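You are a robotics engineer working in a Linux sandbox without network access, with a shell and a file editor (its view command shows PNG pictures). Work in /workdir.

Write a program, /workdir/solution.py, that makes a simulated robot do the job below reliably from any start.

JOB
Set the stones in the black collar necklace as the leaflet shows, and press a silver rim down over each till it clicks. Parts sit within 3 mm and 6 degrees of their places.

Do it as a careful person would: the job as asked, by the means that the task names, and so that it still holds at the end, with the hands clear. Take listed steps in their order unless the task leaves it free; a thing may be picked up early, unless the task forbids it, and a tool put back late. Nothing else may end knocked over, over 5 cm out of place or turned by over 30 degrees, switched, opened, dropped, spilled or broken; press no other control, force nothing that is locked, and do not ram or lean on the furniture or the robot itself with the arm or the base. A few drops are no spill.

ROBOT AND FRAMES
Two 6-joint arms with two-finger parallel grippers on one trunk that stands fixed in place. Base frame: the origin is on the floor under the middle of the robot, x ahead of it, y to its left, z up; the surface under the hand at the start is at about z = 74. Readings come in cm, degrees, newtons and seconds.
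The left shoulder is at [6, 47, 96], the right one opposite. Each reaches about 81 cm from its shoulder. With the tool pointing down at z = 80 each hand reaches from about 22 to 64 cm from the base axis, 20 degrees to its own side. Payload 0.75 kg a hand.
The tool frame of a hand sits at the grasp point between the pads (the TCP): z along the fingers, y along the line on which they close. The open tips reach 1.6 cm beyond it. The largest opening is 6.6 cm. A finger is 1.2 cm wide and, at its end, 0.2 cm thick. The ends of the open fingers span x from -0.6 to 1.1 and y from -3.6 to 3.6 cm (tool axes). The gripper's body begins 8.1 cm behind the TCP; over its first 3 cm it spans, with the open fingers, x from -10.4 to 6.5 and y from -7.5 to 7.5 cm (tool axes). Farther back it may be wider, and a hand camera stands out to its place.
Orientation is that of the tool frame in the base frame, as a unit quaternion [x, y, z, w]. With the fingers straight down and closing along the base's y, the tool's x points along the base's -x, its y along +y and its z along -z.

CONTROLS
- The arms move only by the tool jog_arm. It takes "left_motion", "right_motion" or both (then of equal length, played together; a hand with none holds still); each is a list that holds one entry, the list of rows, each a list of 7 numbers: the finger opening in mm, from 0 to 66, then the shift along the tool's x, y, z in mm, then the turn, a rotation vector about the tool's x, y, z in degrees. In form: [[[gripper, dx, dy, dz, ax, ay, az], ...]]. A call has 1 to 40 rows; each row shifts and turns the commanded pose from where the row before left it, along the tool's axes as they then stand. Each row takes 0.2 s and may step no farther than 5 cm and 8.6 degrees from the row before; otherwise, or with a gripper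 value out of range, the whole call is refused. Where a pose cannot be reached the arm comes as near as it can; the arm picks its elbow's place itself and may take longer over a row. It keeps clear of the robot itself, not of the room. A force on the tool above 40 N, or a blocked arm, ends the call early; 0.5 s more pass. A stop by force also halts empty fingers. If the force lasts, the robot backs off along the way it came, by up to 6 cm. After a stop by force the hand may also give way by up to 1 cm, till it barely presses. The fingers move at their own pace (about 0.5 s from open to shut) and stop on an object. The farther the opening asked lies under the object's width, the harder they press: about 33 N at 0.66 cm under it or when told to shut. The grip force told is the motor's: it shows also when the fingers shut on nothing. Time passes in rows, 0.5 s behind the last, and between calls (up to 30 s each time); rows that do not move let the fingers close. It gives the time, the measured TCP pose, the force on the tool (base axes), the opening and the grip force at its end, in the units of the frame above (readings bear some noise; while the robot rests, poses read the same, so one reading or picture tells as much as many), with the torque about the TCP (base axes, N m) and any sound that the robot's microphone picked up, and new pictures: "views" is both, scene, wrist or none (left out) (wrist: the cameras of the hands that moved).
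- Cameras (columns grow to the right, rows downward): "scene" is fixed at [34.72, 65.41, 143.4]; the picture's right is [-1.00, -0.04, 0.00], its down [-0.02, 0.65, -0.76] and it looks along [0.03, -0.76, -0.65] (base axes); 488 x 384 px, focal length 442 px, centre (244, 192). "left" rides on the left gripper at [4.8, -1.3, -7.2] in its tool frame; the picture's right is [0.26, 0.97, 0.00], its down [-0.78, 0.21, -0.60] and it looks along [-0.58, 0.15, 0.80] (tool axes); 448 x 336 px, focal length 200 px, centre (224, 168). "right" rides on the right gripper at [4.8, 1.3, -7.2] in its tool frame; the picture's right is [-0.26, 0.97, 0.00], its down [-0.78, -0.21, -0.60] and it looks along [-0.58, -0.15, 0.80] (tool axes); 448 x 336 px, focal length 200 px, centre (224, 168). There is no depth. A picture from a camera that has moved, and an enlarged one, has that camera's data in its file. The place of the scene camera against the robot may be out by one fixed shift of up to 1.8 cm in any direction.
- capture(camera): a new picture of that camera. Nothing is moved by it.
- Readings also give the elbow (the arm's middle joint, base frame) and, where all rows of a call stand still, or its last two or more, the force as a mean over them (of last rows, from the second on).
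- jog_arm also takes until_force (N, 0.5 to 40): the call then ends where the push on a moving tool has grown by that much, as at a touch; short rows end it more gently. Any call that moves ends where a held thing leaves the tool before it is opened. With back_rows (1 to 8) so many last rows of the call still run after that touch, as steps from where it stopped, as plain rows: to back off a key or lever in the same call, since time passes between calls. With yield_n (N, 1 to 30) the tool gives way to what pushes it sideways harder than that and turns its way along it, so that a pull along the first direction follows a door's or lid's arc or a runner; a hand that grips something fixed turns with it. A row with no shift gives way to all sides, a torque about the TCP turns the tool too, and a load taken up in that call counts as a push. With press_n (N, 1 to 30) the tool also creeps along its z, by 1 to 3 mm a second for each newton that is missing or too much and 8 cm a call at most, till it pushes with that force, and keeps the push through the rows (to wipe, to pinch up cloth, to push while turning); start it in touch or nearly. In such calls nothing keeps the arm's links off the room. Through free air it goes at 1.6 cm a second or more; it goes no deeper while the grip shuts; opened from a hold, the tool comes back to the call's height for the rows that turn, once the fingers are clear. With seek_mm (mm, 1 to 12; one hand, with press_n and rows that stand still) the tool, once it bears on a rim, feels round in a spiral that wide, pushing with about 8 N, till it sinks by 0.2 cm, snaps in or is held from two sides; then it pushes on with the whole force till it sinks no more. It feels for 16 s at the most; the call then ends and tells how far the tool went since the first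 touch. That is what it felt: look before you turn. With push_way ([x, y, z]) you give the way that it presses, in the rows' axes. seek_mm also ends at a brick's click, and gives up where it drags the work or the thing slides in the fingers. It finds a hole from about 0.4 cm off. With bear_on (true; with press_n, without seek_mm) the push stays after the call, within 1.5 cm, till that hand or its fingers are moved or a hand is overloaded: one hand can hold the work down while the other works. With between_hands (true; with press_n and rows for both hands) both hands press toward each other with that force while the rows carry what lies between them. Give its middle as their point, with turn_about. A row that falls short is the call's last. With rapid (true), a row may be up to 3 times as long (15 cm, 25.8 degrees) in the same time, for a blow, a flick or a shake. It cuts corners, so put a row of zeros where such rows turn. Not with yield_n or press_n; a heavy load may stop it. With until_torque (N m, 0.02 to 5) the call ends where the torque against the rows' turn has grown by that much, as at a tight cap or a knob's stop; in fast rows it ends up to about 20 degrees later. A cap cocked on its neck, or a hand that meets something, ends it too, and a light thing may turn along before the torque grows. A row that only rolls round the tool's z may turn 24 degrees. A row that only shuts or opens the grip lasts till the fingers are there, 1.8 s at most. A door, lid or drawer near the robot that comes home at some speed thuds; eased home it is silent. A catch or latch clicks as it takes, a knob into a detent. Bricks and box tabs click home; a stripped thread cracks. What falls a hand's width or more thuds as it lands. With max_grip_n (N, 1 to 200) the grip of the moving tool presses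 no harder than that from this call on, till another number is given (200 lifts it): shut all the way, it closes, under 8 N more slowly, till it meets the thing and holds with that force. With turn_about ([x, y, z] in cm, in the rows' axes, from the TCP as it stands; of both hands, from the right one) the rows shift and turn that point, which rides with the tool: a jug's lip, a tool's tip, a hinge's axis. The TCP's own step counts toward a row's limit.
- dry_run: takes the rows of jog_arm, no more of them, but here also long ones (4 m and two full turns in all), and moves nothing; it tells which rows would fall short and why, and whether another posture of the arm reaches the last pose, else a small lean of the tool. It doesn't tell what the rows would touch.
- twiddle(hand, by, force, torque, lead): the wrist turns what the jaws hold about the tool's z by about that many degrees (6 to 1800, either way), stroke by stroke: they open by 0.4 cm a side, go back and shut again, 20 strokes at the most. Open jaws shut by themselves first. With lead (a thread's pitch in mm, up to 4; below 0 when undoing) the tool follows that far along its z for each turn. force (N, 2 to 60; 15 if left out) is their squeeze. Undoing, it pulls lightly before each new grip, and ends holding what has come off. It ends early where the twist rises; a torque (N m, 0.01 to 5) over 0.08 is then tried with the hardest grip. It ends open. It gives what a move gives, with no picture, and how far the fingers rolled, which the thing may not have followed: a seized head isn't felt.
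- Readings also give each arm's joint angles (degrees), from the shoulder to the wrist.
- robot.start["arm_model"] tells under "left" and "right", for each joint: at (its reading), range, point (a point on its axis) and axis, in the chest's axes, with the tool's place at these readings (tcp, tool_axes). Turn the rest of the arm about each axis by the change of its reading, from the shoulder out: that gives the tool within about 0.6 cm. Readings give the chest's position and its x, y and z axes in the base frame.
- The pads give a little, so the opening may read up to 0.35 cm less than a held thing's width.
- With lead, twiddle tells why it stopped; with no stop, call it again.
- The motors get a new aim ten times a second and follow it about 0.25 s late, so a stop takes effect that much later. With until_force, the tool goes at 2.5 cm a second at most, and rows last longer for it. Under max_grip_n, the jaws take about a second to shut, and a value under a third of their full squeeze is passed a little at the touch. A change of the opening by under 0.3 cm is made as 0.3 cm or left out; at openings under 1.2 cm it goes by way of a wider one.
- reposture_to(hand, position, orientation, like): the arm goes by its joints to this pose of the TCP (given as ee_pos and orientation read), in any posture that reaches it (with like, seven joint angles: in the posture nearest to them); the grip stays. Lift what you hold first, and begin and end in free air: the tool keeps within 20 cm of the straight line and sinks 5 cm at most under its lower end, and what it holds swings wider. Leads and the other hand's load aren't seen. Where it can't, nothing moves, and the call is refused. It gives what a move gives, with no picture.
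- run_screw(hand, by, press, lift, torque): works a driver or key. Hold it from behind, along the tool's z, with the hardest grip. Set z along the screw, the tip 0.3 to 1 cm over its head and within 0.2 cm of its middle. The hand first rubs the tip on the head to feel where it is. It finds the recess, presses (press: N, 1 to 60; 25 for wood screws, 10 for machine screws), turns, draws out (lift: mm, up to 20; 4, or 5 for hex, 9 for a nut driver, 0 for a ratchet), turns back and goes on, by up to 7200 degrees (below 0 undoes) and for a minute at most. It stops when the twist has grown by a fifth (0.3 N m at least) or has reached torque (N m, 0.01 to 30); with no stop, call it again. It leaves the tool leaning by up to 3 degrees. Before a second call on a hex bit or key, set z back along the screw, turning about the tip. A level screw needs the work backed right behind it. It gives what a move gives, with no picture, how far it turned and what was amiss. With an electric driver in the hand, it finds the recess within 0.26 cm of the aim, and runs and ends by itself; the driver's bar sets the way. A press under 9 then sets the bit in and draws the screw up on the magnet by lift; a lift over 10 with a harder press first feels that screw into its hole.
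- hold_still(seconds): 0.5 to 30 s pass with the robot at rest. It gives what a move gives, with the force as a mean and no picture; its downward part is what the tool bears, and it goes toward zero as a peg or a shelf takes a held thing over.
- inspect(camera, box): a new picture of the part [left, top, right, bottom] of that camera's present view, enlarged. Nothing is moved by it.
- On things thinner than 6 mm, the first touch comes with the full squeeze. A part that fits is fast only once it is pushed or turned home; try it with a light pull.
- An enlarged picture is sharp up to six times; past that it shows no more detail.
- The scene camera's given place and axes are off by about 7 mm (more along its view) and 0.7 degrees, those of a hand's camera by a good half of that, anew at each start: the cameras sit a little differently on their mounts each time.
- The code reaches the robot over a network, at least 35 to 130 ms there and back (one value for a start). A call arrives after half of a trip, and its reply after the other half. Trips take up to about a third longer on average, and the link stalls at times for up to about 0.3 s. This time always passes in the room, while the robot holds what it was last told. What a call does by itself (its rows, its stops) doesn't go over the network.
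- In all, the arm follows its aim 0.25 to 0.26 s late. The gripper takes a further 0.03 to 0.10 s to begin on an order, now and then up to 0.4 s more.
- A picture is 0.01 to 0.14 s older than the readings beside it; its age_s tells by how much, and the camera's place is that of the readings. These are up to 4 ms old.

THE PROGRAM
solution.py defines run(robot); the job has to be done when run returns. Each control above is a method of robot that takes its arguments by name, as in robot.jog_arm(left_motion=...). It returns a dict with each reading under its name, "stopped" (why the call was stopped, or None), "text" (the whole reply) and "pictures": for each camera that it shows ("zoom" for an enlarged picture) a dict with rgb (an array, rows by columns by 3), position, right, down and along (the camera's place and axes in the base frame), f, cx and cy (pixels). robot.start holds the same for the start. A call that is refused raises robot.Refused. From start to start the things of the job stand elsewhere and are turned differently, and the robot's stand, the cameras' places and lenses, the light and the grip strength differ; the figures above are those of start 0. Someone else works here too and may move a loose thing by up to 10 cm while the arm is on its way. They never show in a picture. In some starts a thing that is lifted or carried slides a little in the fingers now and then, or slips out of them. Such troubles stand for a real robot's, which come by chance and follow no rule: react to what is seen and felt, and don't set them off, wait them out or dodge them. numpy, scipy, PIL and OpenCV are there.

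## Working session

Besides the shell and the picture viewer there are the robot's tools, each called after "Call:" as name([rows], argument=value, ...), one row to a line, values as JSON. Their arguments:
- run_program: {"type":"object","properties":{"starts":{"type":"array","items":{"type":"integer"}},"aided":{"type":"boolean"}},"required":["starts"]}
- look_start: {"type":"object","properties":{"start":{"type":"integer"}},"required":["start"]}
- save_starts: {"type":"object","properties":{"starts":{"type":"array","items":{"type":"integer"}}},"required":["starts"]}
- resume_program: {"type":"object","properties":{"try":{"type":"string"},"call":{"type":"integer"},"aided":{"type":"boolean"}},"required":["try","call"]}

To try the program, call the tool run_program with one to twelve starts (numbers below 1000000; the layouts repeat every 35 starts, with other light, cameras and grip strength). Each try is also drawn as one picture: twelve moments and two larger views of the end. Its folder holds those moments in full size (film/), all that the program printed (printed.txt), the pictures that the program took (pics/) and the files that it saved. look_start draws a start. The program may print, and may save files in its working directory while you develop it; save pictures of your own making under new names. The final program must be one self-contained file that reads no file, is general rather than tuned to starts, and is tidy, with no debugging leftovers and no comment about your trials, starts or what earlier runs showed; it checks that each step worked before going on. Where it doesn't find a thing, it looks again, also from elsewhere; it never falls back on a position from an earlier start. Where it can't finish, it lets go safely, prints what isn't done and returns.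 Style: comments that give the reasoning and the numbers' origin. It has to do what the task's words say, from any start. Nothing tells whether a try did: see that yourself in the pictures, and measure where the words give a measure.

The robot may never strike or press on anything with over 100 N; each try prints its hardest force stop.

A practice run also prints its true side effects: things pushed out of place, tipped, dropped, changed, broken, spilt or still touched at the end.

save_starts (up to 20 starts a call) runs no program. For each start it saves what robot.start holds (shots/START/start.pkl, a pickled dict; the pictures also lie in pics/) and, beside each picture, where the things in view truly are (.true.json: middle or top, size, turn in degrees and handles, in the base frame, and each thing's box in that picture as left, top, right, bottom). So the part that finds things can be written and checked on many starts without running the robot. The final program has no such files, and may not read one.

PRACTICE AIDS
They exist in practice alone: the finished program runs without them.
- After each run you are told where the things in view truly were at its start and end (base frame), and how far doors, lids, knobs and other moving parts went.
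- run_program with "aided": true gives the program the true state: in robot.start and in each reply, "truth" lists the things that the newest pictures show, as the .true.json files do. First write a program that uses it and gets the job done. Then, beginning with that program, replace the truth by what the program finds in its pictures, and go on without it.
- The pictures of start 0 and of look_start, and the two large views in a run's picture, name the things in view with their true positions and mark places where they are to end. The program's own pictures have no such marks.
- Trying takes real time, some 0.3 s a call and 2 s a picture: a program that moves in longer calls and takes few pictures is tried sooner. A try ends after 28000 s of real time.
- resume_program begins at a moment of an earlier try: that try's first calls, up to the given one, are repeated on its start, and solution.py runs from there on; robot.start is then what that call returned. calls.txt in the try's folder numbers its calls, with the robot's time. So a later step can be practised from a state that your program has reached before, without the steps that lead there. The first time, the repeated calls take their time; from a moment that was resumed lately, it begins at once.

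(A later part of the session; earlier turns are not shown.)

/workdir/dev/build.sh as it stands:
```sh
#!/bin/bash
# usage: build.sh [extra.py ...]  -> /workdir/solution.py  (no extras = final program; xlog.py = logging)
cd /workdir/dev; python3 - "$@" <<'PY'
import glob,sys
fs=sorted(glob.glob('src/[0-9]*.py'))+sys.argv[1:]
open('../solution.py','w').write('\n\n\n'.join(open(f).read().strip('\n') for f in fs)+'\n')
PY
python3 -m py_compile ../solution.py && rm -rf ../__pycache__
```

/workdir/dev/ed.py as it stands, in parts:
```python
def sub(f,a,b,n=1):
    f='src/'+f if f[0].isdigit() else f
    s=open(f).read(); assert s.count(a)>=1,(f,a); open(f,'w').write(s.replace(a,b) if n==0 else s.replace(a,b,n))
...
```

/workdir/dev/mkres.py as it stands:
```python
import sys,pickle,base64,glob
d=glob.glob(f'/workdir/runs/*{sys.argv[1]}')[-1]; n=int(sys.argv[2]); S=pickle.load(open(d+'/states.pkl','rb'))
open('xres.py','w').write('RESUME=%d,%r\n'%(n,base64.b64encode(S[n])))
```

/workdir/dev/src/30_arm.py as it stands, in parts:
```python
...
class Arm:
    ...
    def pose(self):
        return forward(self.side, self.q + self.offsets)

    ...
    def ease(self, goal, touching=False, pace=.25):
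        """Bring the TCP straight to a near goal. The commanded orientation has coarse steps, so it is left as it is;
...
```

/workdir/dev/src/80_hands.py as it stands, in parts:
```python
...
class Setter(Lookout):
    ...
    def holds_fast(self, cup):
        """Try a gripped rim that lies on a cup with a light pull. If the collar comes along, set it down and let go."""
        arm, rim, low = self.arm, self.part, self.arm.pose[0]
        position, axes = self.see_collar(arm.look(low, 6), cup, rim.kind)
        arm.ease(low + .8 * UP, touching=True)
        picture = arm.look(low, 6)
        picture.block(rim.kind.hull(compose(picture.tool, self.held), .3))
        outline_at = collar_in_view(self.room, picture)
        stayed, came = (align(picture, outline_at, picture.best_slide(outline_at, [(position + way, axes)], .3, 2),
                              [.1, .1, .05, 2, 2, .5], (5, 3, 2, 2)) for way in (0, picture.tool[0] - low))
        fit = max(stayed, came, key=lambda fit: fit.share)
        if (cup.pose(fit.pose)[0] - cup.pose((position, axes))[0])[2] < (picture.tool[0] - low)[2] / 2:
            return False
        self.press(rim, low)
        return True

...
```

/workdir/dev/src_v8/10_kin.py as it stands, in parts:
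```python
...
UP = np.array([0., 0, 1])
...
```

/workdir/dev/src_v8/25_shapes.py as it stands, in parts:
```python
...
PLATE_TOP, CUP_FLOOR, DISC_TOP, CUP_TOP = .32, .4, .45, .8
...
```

```bash
cd /workdir/dev; python3 - <<'E'
from ed import *
sub('80_hands.py','''        arm.ease(low + .8 * UP, touching=True)
''','''        # In small steps, since a collar that is lifted over its disc may come down on top of it.
        for height in np.arange(.1, 1, .1):
            if arm.pose[0][2] < low[2] + min(height, DISC_TOP) - .07:
                arm.ease(low + min(height, DISC_TOP) * UP)
''')
E
cat > x22.py <<'E'
MAXTIME=960
E
./build.sh xlog.py xres.py x22.py; sed -n 447,500p ../runs/049_start133/out.txt | cut -c1-190
```

```text
1159 STEP call 766
1168  identify #278 tiny r T2 m10.4 | tiny r T170 m-0.2 | tiny r T29 m-1.0 0.66/19.5 0.69/18.5
1168   recognised tiny rim T2 lead 10.6
1168 examined True True tiny rim [55.3 -2.7 75.7] T2 
1168 PLAN tiny rim [55.3 -2.7 75.7] T2 cup -73.95 right cost 4.6 slant 36 lean 38 pad [-0.   0.   1.4] open 3.6
1177   refit take #279 0.73/17.4 [-0.18 -0.06  0.35] 1.1
1178   refit take #280 0.73/17.5 [-0.02 -0.03 -0.17] 1.4
1185   took w -0.09 off pad [-0.11  0.   -0.02] tipgap 0.30
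1188   refit lift #281 0.61/15.1 [0.05 0.09 0.12] 5.2
1188   lifted #282 0.61/15.0 0.62/15.1 0.05 3 tipgap 0.07
1190    over #283 0.77/15.1 0.77/15.1 0.03 1 collar 0.64/16.9 [-0.25  0.19  3.4 ]
1192    over #284 0.78/15.0 0.77/15.0 0.02 1 collar 0.53/17.3 [-0.24  0.27  1.99]
1194    over #285 0.74/15.0 0.77/15.0 0.10 2 collar 0.47/16.0 [ 0.16 -0.09  1.  ]
1195    over #286 0.75/15.0 0.78/15.1 0.12 2 collar 0.49/16.3 [0.07 0.02 1.  ]
1197    over #287 0.73/15.2 0.78/15.3 0.12 3 collar 0.49/16.3 [ 0.06 -0.01  1.  ]
1214   press grip False 3:z-0.02,xy0.02,F9/9 7:z-0.12,xy0.14,F11/14 3:z-0.12,xy0.15,F9/10 
1214    collar 0.48/23.3 [ 0.01 -0.37 -0.2 ]
1214   refit sits #288 0.62/18.8 [0.18 0.36 0.22] 3.8
1214   SITS False tiny rim 
1215    collar 0.45/53.9 [0.05 0.25 0.05]
1215   refit sits #289 0.58/19.9 [0.23 0.14 0.09] 4.8
1215   SITS True tiny rim 
1215 STEP call 804
1215 PRESS tiny rim cup -73.95 right lean 33 cost 2.4
1217    over #290 collar 0.57/24.2 [0.14 0.09 3.53]
1219    over #291 collar 0.58/23.9 [-0.15 -0.08  2.11]
1221    over #292 collar 0.61/22.8 [0.08 0.06 1.41]
1232   press tips True 3:z-0.08,xy0.07,F9/8 (0.65) y0.10 10:z-0.16,xy0.20,F13/12 SNAP (0.63) y0.10 
1232    collar 0.54/15.2 [-0.17 -0.28 -0.2 ]
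1232   refit sits #295 0.68/13.6 [0.02 0.29 0.21] 1.7
1232   SITS True tiny rim 
1234    collar 0.44/143.3 [-0.19  0.47  0.01]
1234    colour 0.59 small red stone #296
1236    collar 0.38/56.1 [-0.31  0.38  0.04]
1236 !! Trying again: the collar isn't where it was.
1241    colour inf tiny blue stone #297
1253    collar 0.40/47.0 [ 0.01 -0.01 -0.09]
1253 !! Trying again: the collar isn't where it was.
1258 no collar #298
1261 no collar #299
1264    colour 0.61 medium teal stone #300
1268    collar 0.30/71.6 [0.12 0.59 0.15]
1268 !! Trying again: the collar isn't where it was.
1272    colour 0.56 medium teal stone #301
1276    collar 0.70/57.1 [0.1  1.03 0.38]
1276    colour 0.01 medium teal stone #302
1276   SITS True medium teal stone 
1276    colour 0.55 large purple stone #303
1278    collar 0.71/58.1 [-0.01 -0.07  0.35]
1278    colour 0.05 large purple stone #304
1278   SITS True large purple stone 
1278    colour 0.60 small red stone #305
1280    collar 0.66/59.6 [ 0.03 -0.02  0.26]
1280    colour 0.01 small red stone #306
```

Call:
resume_program(try="051_start160", call=571)

```text
start 160: the program ran to its end; ended at 1001 s after 136 calls; force stops 0; side effects: none; picture: runs/054_start160/film.png
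truly, at the start (base frame, cm): large purple stone middle [54.9, 12.0, 75.8], turned -143.0 degrees; medium teal stone middle [39.6, 1.8, 75.7], turned -75.0 degrees; medium teal stone middle [34.1, 10.1, 74.6], turned -172.0 degrees; small red stone middle [48.7, 16.1, 75.7], turned 109.0 degrees; small red stone middle [40.1, 25.2, 74.6], turned 78.0 degrees; tiny blue stone middle [33.9, 6.3, 74.5], turned -173.0 degrees; tiny blue stone middle [30.2, 12.6, 74.5], turned -142.0 degrees; large silver rim middle [47.5, -18.5, 75.5], turned -90.0 degrees; medium silver rim middle [30.6, -9.5, 74.4], turned -168.0 degrees; medium silver rim middle [37.6, -15.7, 75.5], turned -43.0 degrees; small silver rim middle [53.9, -33.5, 75.3], turned 73.0 degrees; small silver rim middle [45.4, -25.1, 75.5], turned -20.0 degrees; tiny silver rim middle [54.6, -25.0, 75.5], turned 12.0 degrees; tiny silver rim middle [59.3, -17.8, 75.5], turned 179.0 degrees; medium yellow stone middle [41.0, 13.8, 75.7], turned -90.0 degrees; black collar necklace middle [50.2, -5.0, 75.5], turned -90.0 degrees
truly, at the end (base frame, cm): large purple stone middle [44.1, -5.2, 76.2], turned -99.0 degrees; medium teal stone middle [44.9, -1.6, 76.1], turned -22.0 degrees; medium teal stone middle [45.1, -8.8, 76.1], turned 51.0 degrees; small red stone middle [47.3, -11.3, 76.1], turned 161.0 degrees; small red stone middle [47.0, 1.0, 76.1], turned -122.0 degrees; tiny blue stone middle [50.0, -12.7, 76.0], turned 112.0 degrees; large silver rim middle [44.2, -5.2, 75.9], turned 71.0 degrees; medium silver rim middle [45.0, -1.6, 75.9], turned -9.0 degrees; medium silver rim middle [45.1, -8.7, 76.1], turned 92.0 degrees; small silver rim middle [53.9, -33.6, 75.2], turned 71.0 degrees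; small silver rim middle [45.4, -25.1, 75.5], turned -20.0 degrees; tiny silver rim middle [54.6, -25.0, 75.5], turned 13.0 degrees; tiny silver rim middle [59.3, -17.8, 75.5], turned 179.0 degrees; black collar necklace middle [50.2, -5.1, 75.5], turned -89.0 degrees; collar stone board middle [48.5, -5.0, 74.8], turned -90.0 degrees; medium yellow stone middle [41.0, 13.8, 75.7], turned -90.0 degrees
abort
```

```bash
cd /workdir; grep -n "pull\|PULL\|!!\|press" runs/054_start160/out.txt | cut -c1-230; cd dev; python3 mkres.py 049_start133 766; ./build.sh xlog.py xres.py
```

```text
10: 846    pull #3 0.74/25.8 [-0.03  0.09 -0.01 -0.17  1.74  0.23] hand rose 0.41
11: 846    pull #4 0.84/25.4 [0.02 0.05 0.36 0.63 0.   0.29] hand rose 0.41
12: 860   press grip False landed [0.01 0.03 0.01] 3:z-0.02,xy0.03,F5/10 7:z-0.04,xy0.03,F5/14 3:z-0.03,xy0.04,F5/11 
13: 860 !! PULL TEST True
17: 860 !! Trying again: the large rim won't come off its cup.
45: 927   press grip False landed [-0.03 -0.01  0.07] 3:z-0.02,xy0.00,F10/8 7:z-0.04,xy0.00,F8/13 3:z-0.03,xy0.01,F2/10 
55: 946   press tips True landed [0.11 0.1  0.27] 3:z0.00,xy0.01,F13/6 (0.64) y0.08 10:z-0.07,xy0.02,F13/14 (0.62) y0.08 16:z-0.17,xy0.10,F8/19 SNAP (0.66) y0.08 (0.68) y0.09 
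84:1001   press grip False landed [0.03 0.02 0.14] 3:z-0.01,xy0.00,F4/8 7:z-0.00,xy0.03,F16/13 3:z-0.00,xy0.05,F1/8 
```

Call:
resume_program(try="049_start133", call=766)

```text
start 133: the program ran to its end; ended at 1266 s after 77 calls; force stops 0; side effects: none; picture: runs/055_start133/film.png
truly, at the start (base frame, cm): large purple stone middle [42.1, 6.9, 75.8], turned -70.0 degrees; medium teal stone middle [42.1, 39.0, 74.6], turned 113.0 degrees; medium teal stone middle [43.2, 12.0, 75.7], turned 119.0 degrees; small red stone middle [42.4, 30.0, 75.7], turned -11.0 degrees; small red stone middle [52.0, 17.2, 75.7], turned 123.0 degrees; tiny blue stone middle [42.7, 20.3, 75.6], turned 169.0 degrees; tiny blue stone middle [44.8, 16.0, 75.6], turned -6.0 degrees; large silver rim middle [62.7, -27.0, 74.4], turned -22.0 degrees; medium silver rim middle [40.8, -13.8, 75.2], turned 130.0 degrees; medium silver rim middle [57.3, -19.1, 75.5], turned -112.0 degrees; small silver rim middle [58.2, -14.1, 75.5], turned -117.0 degrees; small silver rim middle [64.1, -15.9, 75.5], turned -135.0 degrees; tiny silver rim middle [40.8, -1.3, 75.1], turned 5.0 degrees; tiny silver rim middle [30.4, -21.1, 74.4], turned 75.0 degrees; medium yellow stone middle [46.0, 23.8, 75.7], turned -90.0 degrees; small green stone middle [59.0, 29.1, 75.7], turned -90.0 degrees
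truly, at the end (base frame, cm): large purple stone middle [48.6, 4.6, 76.3], turned -178.0 degrees; medium teal stone middle [49.2, 8.3, 76.2], turned -160.0 degrees; medium teal stone middle [49.6, 1.1, 76.3], turned -4.0 degrees; small red stone middle [51.2, 11.0, 76.3], turned 143.0 degrees; small red stone middle [51.8, -1.3, 76.3], turned 28.0 degrees; tiny blue stone middle [53.8, 12.6, 76.3], turned 14.0 degrees; tiny blue stone middle [54.7, -2.6, 76.4], turned -97.0 degrees; large silver rim middle [48.6, 4.7, 76.0], turned 34.0 degrees; medium silver rim middle [49.2, 8.3, 76.1], turned -147.0 degrees; medium silver rim middle [49.6, 1.1, 76.1], turned -60.0 degrees; small silver rim middle [51.2, 11.0, 76.1], turned -131.0 degrees; small silver rim middle [51.9, -1.3, 76.2], turned -52.0 degrees; tiny silver rim middle [53.8, 12.6, 76.2], turned -171.0 degrees; tiny silver rim middle [54.7, -2.6, 76.3], turned -129.0 degrees; medium yellow stone middle [46.0, 23.9, 75.7], turned -90.0 degrees; black collar necklace middle [54.6, 5.0, 75.8], turned -87.0 degrees
```

```bash
cd /workdir; sed -n 405,446p runs/049_start133/out.txt | cut -c1-170; grep "pull\|PULL\|!!\|press\|collar" runs/055_start133/out.txt | cut -c1-200
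```

```text
1042   SITS True tiny rim 
1042 STEP call 691
1044    collar 0.70/142.1 [ 0.06  0.08 -0.02]
1044    colour 0.11 tiny blue stone #258
1044 STEP call 693
1051  identify #259 tiny r T1 m1.9 | tiny r T179 m-1.2 | tiny r T61 m-4.7 0.39/17.1 0.54/15.6
1051   recognised tiny rim T1 lead 3.1
1051 examined True True tiny rim [ 30.9 -20.8  74. ] T0 
1051 PLAN tiny rim [ 30.9 -20.8  74. ] T0 cup -73.95 right cost 3.3 slant 36 lean 36 pad [-0.   0.   1.4] open 3.6
1062   refit take #260 0.64/18.7 [-0.43  0.03  0.26] 0.7
1064   refit take #261 0.62/18.6 [ 0.04 -0.04 -0.16] 0.9
1068   took w -0.09 off pad [-0.05  0.   -0.13] tipgap 0.18
1072   refit lift #262 0.55/15.6 [-0.01  0.02  0.1 ] 0.7
1072   lifted #263 0.55/15.6 0.63/15.5 0.13 1 tipgap 0.08
1076    over #264 0.68/15.5 0.72/15.3 0.04 2 collar 0.71/17.5 [0.01 0.08 3.99]
1078    over #265 0.74/15.4 0.77/15.6 0.02 2 collar 0.79/15.4 [-0.17 -0.26  1.47]
1080    over #266 0.73/15.6 0.76/15.3 0.01 2 collar 0.77/16.7 [0.06 0.05 1.  ]
1081    over #267 0.70/15.4 0.71/15.0 0.04 3 collar 0.77/16.8 [0.02 0.06 0.76]
1097   press grip False 3:z-0.02,xy0.04,F1/8 7:z-0.09,xy0.03,F9/10 3:z-0.10,xy0.07,F4/9 
1097    collar 0.81/21.8 [-0.19  0.01 -0.05]
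1097   refit sits #268 0.67/18.8 [0.26 0.3  0.13] 0.9
1097   SITS False tiny rim 
1099    collar 0.76/50.7 [-0.01  0.09 -0.01]
1099   refit sits #269 0.51/19.9 [ 0.43  0.35 -0.12] 3.1
1099   SITS False tiny rim 
1099 !! Trying again: the tiny rim doesn't sit right.
1101 STEP call 730
1109  identify #270 tiny r T11 m9.1 | tiny r T169 m1.7 | small  T15 m0.3 0.67/16.7 0.67/16.9
1109   recognised tiny rim T11 lead 7.4
1109 examined True True tiny rim [55.5 -2.2 75.7] T11 
1109 PLAN tiny rim [55.5 -2.2 75.7] T11 cup -73.95 right cost 6.4 slant 39 lean 29 pad [-0.   0.   1.4] open 3.6
1118   refit take #271 0.64/18.9 [-0.17 -0.11  0.34] 1.1
1120   refit take #272 0.60/18.9 [-0.02 -0.01 -0.04] 0.4
1126   took w -0.13 off pad [-0.24  0.    0.02] tipgap 0.42
1131   refit lift #273 0.59/16.1 [ 0.02  0.05 -0.03] 1.7
1131   lifted #274 0.59/16.0 0.60/16.0 0.01 0 tipgap 0.43
1133    over #275 0.70/15.9 0.69/15.7 0.12 1 collar 0.77/27.3 [0.08 0.54 3.76]
1135    over #276 0.72/16.1 0.71/16.0 0.03 1 collar 0.72/20.4 [-0.08  0.03  2.31]
1137    over #277 0.64/16.1 0.77/15.3 0.18 3 collar 0.65/19.3 [ 0.   -0.06  0.94]
1154   press grip False 3:z-0.03,xy0.03,F1/8 7:z-0.48,xy0.26,F4/11 3:z-0.47,xy0.25,F15/9 
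1154    collar 0.37/35.7 [-0.09 -0.67 -0.37]
1154 !! Trying again: the collar isn't where it was.
1185    collar 0.78/21.6 [-0.26 -0.13 -0.02 -0.96 -0.1   2.24]
1190    pull #3 0.74/19.6 [-0.03  0.02 -0.03 -1.24 -0.26  0.17] hand rose 0.41
1190    pull #4 0.57/20.1 [ 0.11 -0.09  0.35 -1.36 -2.02  0.06] hand rose 0.41
1190 !! PULL TEST False
1204    over #7 0.70/15.9 0.73/16.0 0.07 2 collar 0.74/33.4 [0.16 0.13 3.91]
1206    over #8 0.71/16.0 0.73/15.9 0.08 2 collar 0.75/39.0 [0.09 0.07 2.3 ]
1209    over #9 0.68/15.7 0.82/15.1 0.20 3 collar 0.74/45.7 [0.02 0.11 0.87]
1210    over #10 0.68/15.9 0.74/15.9 0.14 1 collar 0.73/46.5 [-0.    0.1   0.78]
1212    over #11 0.67/15.6 0.72/15.5 0.11 2 collar 0.73/46.8 [-0.01 -0.02  0.81]
1230   press grip False landed [0.18 0.11 0.29] 3:z-0.02,xy0.04,F1/7 7:z-0.06,xy0.04,F5/13 3:z-0.04,xy0.05,F1/9 
1230    collar 0.73/41.8 [-0.15  0.1   0.   -0.15 -0.23  0.06]
1232    over #13 collar 0.79/46.1 [0.09 0.07 4.02]
1234    over #14 collar 0.80/50.4 [-0.   -0.03  1.75]
1235    over #15 collar 0.79/51.8 [0.03 0.   1.51]
1252   press tips True landed [0.16 0.12 0.21] 3:z0.02,xy0.02,F4/9 (0.66) y0.02 10:z-0.04,xy0.03,F12/16 (0.67) y0.02 16:z-0.15,xy0.05,F13/21 SNAP (0.70) y0.02 (0.71) y0.03 
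1252    collar 0.78/35.9 [-0.06  0.19  0.27  0.57 -1.91  1.38]
1254    collar 0.76/115.5 [ 0.2   0.09  0.2  -0.05 -0.74  0.16]
1263    collar 0.65/44.0 [ 0.1  -0.11  0.3  -0.48 -0.21 -0.1 ]
```

```bash
cd /workdir/dev; ls; cp -r src src_v9; ./build.sh xlog.py; wc -l ../solution.py; cat rep.sh; cat xlog.py
```

```text
a1.py
a2.py
a3.py
a4.py
a5.py
a6.py
a7.py
a8.py
akin.py
b1.py
b2.py
b3.py
b4.py
b5.py
b6.py
bench.pkl
bench.py
bench0.py
bench2.py
bench3.py
bench4.py
bench_m1.pkl
bench_m1n10.04.pkl
bench_m1n10.06.pkl
bench_m1n10.09.pkl
bench_m2.pkl
bench_m3.pkl
bench_m4.pkl
bench_meta.pkl
bench_n1.pkl
bench_n2.pkl
bench_n3.pkl
bench_n4.pkl
bench_v8.pkl
bench_v8m40.04.pkl
bench_v8m40.06.pkl
bench_v8m40.09.pkl
bench_v8n10.04.pkl
bench_v8n10.06.pkl
bench_v8n10.09.pkl
bench_v9.pkl
benchv.py
build.sh
c1.py
c2.py
c3.py
c4.py
c5.py
c6.py
c7.py
c7_1.0.pkl
c7_1.pkl
c7_old.pkl
c8.py
c9.py
cal1.py
cal2.pkl
cal2.py
cal3.py
core.py
d1.py
d2.py
e1.py
e2.py
e3.py
e4.py
e5.py
ed.py
explib.py
f1.py
f10.py
f2.py
f3.py
f4.py
f5.py
f6.py
f7.py
f8.py
f9.py
g1.py
g2.py
g3.py
geo.py
gstat.py
k1.py
kin.py
land.py
lastpics.py
lf.py
loose.py
loose2.py
loose3.pkl
loose3.py
loose4.py
loose5.py
loose6.py
m.png
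m1.png
mkres.py
mont.py
o1.txt
o2.txt
p1.py
plot.py
pm.py
pstat.py
pstat2.py
rep.sh
s1.py
s10.py
s2.pkl
s2.py
s3.py
s3_0.pkl
s3_1.pkl
s4.pkl
s4.py
s5.py
s6.py
s7.py
s8.py
s9.py
scenes0.png
scenes1.png
scenes2.png
show.py
slip.py
sm.py
src
src_v1
src_v2
src_v3
src_v4
src_v5
src_v6
src_v7
src_v8
t1.py
t2.py
t3.py
t4.py
t5.py
t6.py
t7.py
t_stand.py
truth.py
tslip.pkl
tslip.py
tslip2.py
tslip3.py
tslip4.py
v1.py
v2.py
v3.py
v4.py
v5.pkl
v5.py
v6.pkl
v6.py
v7.py
v8.py
vis.py
x10.py
x11.py
x12.py
x13.py
x14.py
x15.py
x16.py
x17.py
x18.py
x19.py
x20.py
x21.py
x22.py
x6.py
x7.py
x8.py
x9.py
xlib.py
xlog.py
xres.py
xsetup.py
2307 ../solution.py
#!/bin/bash
# short report of a run's logs
for d in /workdir/runs/$1_start*; do echo "== ${d##*/} $(tail -1 $d/out.txt | cut -c1-60)"; grep -E "LAY|!!|HALT|SITS False|NOWAY|examined (False|True False)|tips False|Error" $d/out.txt | sed 's/Trying again: //' | cut -c1-${2:-130}; done
# ---- development logging only
import pickle,time,traceback,functools
np.set_printoptions(suppress=True,precision=2,linewidth=220)
OUT=open('out.txt','w',buffering=1); LOG=[]; JOB=[None]; _print=print
def now(): return max(a.reply['time'] for a in JOB[0].arms) if JOB[0] else 0
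def P(*a): _print('%4.0f'%now(),*a,file=OUT)
def print(*a): P('!!',*a); (_print(*a) if a[0].startswith('Not') else None)
def pack(pic): return dict(shot=dict(jpg=cv2.imencode('.png',pic.rgb)[1],f=pic.focal,cx=pic.centre[0]+.5,cy=pic.centre[1]+.5),pose=pic.pose,free=np.packbits(pic.free),tool=pic.tool,q=pic.q)
def keep(tag,pics,**k):
    LOG.append(dict(tag=tag,t=now(),pics=[pack(p) for p in pics],collar=JOB[0].room.collar,side=JOB[0].arm.side,**k)); return '#%d'%(len(LOG)-1)
def tr(name,pt,r=2.5):
    T=[t for t in JOB[0].arm.reply.get('truth',[]) if t['name'].endswith(name.split()[-1]) and np.linalg.norm(np.array(t['centre'])-pt)<r]
    return ' '.join('<%s %s T%s>'%(t['name'].split()[0],t['centre'],t['tilt']) for t in T)
def wrap(owner,name,after=None,before=None):
    f=getattr(owner,name) if owner else globals()[name]
    @functools.wraps(f)
    def g(*a,**k):
        if before: before(*a,**k)
        r=f(*a,**k)
        if after: after(r,*a,**k)
        return r
    if owner: setattr(owner,name,g)
    else: globals()[name]=g
def fs(f): return '%.2f/%.1f'%(f.matched/max(f.length,.01),f.length)
def ps(p): return '%s %s T%.0f'%(p.kind.name,p.middle.round(1),p.tilt)
wrap(Job,'__init__',lambda r,s,robot: JOB.__setitem__(0,s))
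wrap(None,'fit_mount',lambda r,a: r or P('mount failed',a.side))
wrap(None,'search_collar',lambda r,pic,*a: r or P('no collar',keep('nocollar',[pic])))
wrap(Lookout,'get_ready',lambda r,s: P('ready',s.room.collar[0],*[a.offsets.round(1) for a in s.arms]))
wrap(None,'spot_parts',lambda r,pic,room,mid,oc: keep('tile',[pic],pt=mid))
wrap(Lookout,'survey',lambda r,s,m,rad,*a: P('survey',m,rad,'; '.join('%s %.0f,%.0f T%.0f m%.0f'%(p.kind.name[:2]+p.kind.name.split()[1][:3],*p.middle[:2],p.tilt,p.merit) for p in s.room.parts if not p.cup)))
def _id(r,pics,room,kinds,point,axes,reach,count):
    if len(pics)>1: P(' identify',keep('examine',pics,kinds=[k.name for k in kinds],pt=point,best=(r[0][0].name,[f.pose for f in r[0][1]])),' | '.join('%s T%.0f m%.1f'%(k.name[:6],angle_between(f[0].pose[1][:,2],UP),sum(map(merit,f))) for k,f in r[:3]),*map(fs,r[0][1]))
wrap(None,'identify',_id)
wrap(None,'recognise',lambda r,*a: P('  recognised',r[0].name,'T%.0f lead %.1f'%(angle_between(r[1][0].pose[1][:,2],UP),r[2])))
wrap(Lookout,'examine',lambda r,s,p: P('examined',r,p.examined,ps(p),tr(p.kind.name,p.middle)))
def _plan(r,s):
    if r: P('PLAN',ps(s.part),'cup',s.cup.angle,r.arm.side,'cost %.1f slant %.0f lean %.0f'%(r.cost,slant_of(s.part.axis@r.axes),slant_of(r.axes[2])),'pad',r.pad,'open %.1f'%r.opening)
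wrap(Planner,'best',_plan)
CTX=['']
def ctx(n): return lambda *a,**k: CTX.__setitem__(0,n)
def _refit(r,pic,kind,pose,reach,spread):
    n=keep(CTX[0],[pic],kind=kind.name,fit=r.pose,prior=pose); d=twist_between(pose,r.pose)
    if CTX[0]=='face': PU.append('(%.2f)'%(r.matched/max(r.length,.01)))
    elif CTX[0]!='watch': P('  refit',CTX[0],n,fs(r),d[:3],'%.1f'%angle_between(pose[1][:,2],r.pose[1][:,2]))
    else:
        st=align(pic,lambda at: kind.outline(at,pic.pose[0]),pose,[.01]*3+[.1]*3,[1.5]); W[:]=[n,fs(st),fs(r),'%.2f %.0f'%(np.linalg.norm(d[:3]),angle_between(pose[1][:,2],r.pose[1][:,2]))]
W=[]
wrap(None,'refit',_refit)
wrap(Setter,'take',lambda r,s,p,pl: P('  took w %.2f'%(s.arm.width-2*p.kind.radius),'off pad',grip_point(s.held)-pl.pad,'tipgap %.2f'%tip_heights(ORIGIN,s.arm.width,s.held).min()),ctx('take'))
wrap(Setter,'lift',lambda r,s: P('  lifted',*W,'tipgap %.2f'%tip_heights(ORIGIN,s.arm.width,s.held).min()),ctx('lift'))
H=[None]
wrap(Setter,'watch_hold',lambda r,s,pic: (s.held is not H[0] or not r) and P('  HOLD slid',s.held is not H[0],'known',r,*W),lambda s,pic:(ctx('watch')(),H.__setitem__(0,s.held)))
CUP=[None]
def _track(r,arm,room,pic):
    s=JOB[0]
    if CUP[0]: P('   over',*(W if s.part else [keep('overp',[pic],pt=CUP[0].pose(r.pose)[0])]),'collar',fs(r),relative(CUP[0].pose(r.pose),compose(pic.tool,s.held))[0])
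    else: P('   collar',fs(r),twist_between(room.collar,r.pose))
wrap(None,'track_collar',_track)
wrap(Setter,'line_up',lambda *a: CUP.__setitem__(0,None),lambda s,cup,*a: CUP.__setitem__(0,cup))
wrap(Job,'recover',None,lambda *a: CUP.__setitem__(0,None))
PU=[]; P0=[None]
def _push(r,a,n,anchor):
    d=a.pose[0]-P0[0]; PU.append('%d:z%.2f,xy%.2f,F%.0f/%.0f%s'%(n,d[2],np.hypot(*d[:2]),np.hypot(*a.force[:2]),a.force[2],' SNAP'*a.clicked))
wrap(Arm,'push',_push,lambda a,n,anchor: PU or P0.__setitem__(0,a.pose[0]))
PK=['']
GOAL=[None]
wrap(Setter,'press',None,lambda s,*a: (GOAL.__setitem__(0,a[1]),PU.clear(),PK.__setitem__(0,'grip' if s.part else 'tips')))
wrap(Setter,'off_middle',lambda r,s,rim: (PU.append('y%.2f'%r),r>ON_FACE and P('!! OFF FACE %.2f'%r,'#%d'%(len(LOG)-1),'clicked',s.arm.clicked)),ctx('face'))
_send=Arm.send
def send(a,*x,**k):
    try: return _send(a,*x,**k)
    except Halted as e: P('  HALT',str(e)[:90],a.force,'heard',a.reply.get('heard'),a.pose[0]); raise
Arm.send=send
wrap(Setter,'press',lambda r,s,rim,goal: P('  press',PK[0],rim.fast,'landed',P0[0]-goal,*PU,tr('rim',rim.pose[0],2)))
HF=[0]
_al=align
def align(pic,*a):
    r=_al(pic,*a)
    if HF[0] and list(a[3])==[5,3,2,2]: P('   pull',keep('pull',[pic],pt=JOB[0].arm.pose[0]),fs(r),twist_between(JOB[0].room.collar,r.pose),'hand rose %.2f'%(pic.tool[0][2]-HF[0]))
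    return r
wrap(Setter,'holds_fast',lambda r,s,cup: (HF.__setitem__(0,0),P('!! PULL TEST',r)),lambda s,cup: HF.__setitem__(0,s.arm.pose[0][2]))
wrap(None,'pressing',lambda r,arms,room,rim,out: P('PRESS',rim.kind.name,'cup',rim.cup.angle,r and '%s lean %.0f cost %.1f'%(r.arm.side,slant_of(r.axes[2]),r.cost)))
wrap(None,'colour_miss',lambda r,pic,k,pose,*a: P('   colour %.2f'%r,k.name,keep('colour',[pic],kind=k.name,fit=pose,prior=pose)))
wrap(None,'framed',lambda r,*a: r or P('   NOT FRAMED'))
wrap(Setter,'sits_in',lambda r,s,pic,k,cup: P('  SITS',r,k.name,tr(k.name,cup.pose(s.room.collar)[0],1.5)),ctx('sits'))
class Abort(Exception): pass
FAILS=[0]
def _budget(s,*a):
    if FAILS[0]>MAXFAIL or now()>MAXTIME: raise Abort('budget')
MAXFAIL,MAXTIME=14,2200
wrap(Job,'step',None,_budget)
wrap(Job,'make_room',None,lambda s,p: P('!! MAKE ROOM',ps(p)))
wrap(Job,'recover',None,lambda *a: FAILS.__setitem__(0,FAILS[0]+1))
wrap(Setter,'lay_down',lambda r,s,put: P('  laid',tr('stone',put.spot),tr('rim',put.spot)),lambda s,put: P('  LAY',put.spot,'tilt',put.tilt,'lean %.0f'%slant_of(put.axes[2]),'cost %.1f'%put.cost))
wrap(None,'way_to',lambda r,arm,room,goal: r is None and P('  NOWAY',arm.side,arm.q,goal,'head',room.headroom(arm.pose).round(2),room.headroom(forward(arm.side,goal+arm.offsets)).round(2),'leaflet',room.leaflet,'off',arm.offsets))
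import io,base64
KINDS={k.name:k for k in STONES+SPARES+RIMS}; STATES={}
def snapshot(s,*a):
    class Pk(pickle.Pickler):
        def persistent_id(self,o): return o.name if isinstance(o,Kind) else 'robot' if o is s.robot else None
    def slim(d): return {k:v for k,v in d.items() if k not in('reply','full_view')}|dict(reply=dict(time=d['reply']['time']),full_view={k:v for k,v in d['full_view'].items() if k!='rgb'})
    f=io.BytesIO(); Pk(f).dump(dict(arms=[slim(a.__dict__) for a in s.arms],arm=s.arms.index(s.arm),room=s.room.__dict__|dict(cups=[c.__dict__ for c in s.room.cups],parts=[p.__dict__|dict(cup=p.cup and s.room.cups.index(p.cup)) for p in s.room.parts]),lost=s.lost_at))
    STATES[CALLS[0]]=f.getvalue(); P('STEP call',CALLS[0])
def restore(robot,blob):
    class Up(pickle.Unpickler):
        def persistent_load(self,n): return robot if n=='robot' else KINDS[n]
    d=Up(io.BytesIO(base64.b64decode(blob))).load(); s=Job.__new__(Job); JOB[0]=s; s.robot=robot; s.arms=[]
    for a in d['arms']:
        arm=Arm.__new__(Arm); arm.__dict__.update(a); arm.full_view['rgb']=np.zeros((336,448,3)); s.arms.append(arm)
    s.arm=s.arms[d['arm']]; s.room=room=Room(d['room']['collar']); room.leaflet=d['room']['leaflet']; room.board=d['room'].get('board',room.collar)
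    room.parts=[Part(**{k:v for k,v in p.items() if k not in('upright','sights')}|dict(cup=None if p['cup'] is None else room.cups[p['cup']])) for p in d['room']['parts']]
    s.part=s.held=None; s.vain_looks=[]; s.reviewed=False; s.steps_left=dict.fromkeys(STONES+RIMS,STEPS); s.lost_at=d['lost']; return s
wrap(Job,'step',None,snapshot)
CALLS=[0]; RESUME=None
class Counting:
    def __init__(s,r): s.r=r; s.start=r.start; s.Refused=r.Refused
    def __getattr__(s,n):
        def f(**k):
            CALLS[0]+=1; return getattr(s.r,n)(**k)
        return f
_run=run
def go_on(job):
    while kind:=job.next_kind(): job.steps_left[kind]-=1; job.attempt(job.step,kind)
    job.attempt(job.review_stones,True); job.attempt(job.clear_hands)
def run(robot):
    robot=Counting(robot)
    try:
        if RESUME: CALLS[0]=RESUME[0]; go_on(restore(robot,RESUME[1]))
        else: _run(robot)
        P('END')
    except Abort: P('ABORT'); _print('abort')
    except BaseException: P(traceback.format_exc()); raise
    finally: pickle.dump(LOG,open('log.pkl','wb')); pickle.dump(STATES,open('states.pkl','wb'))
```

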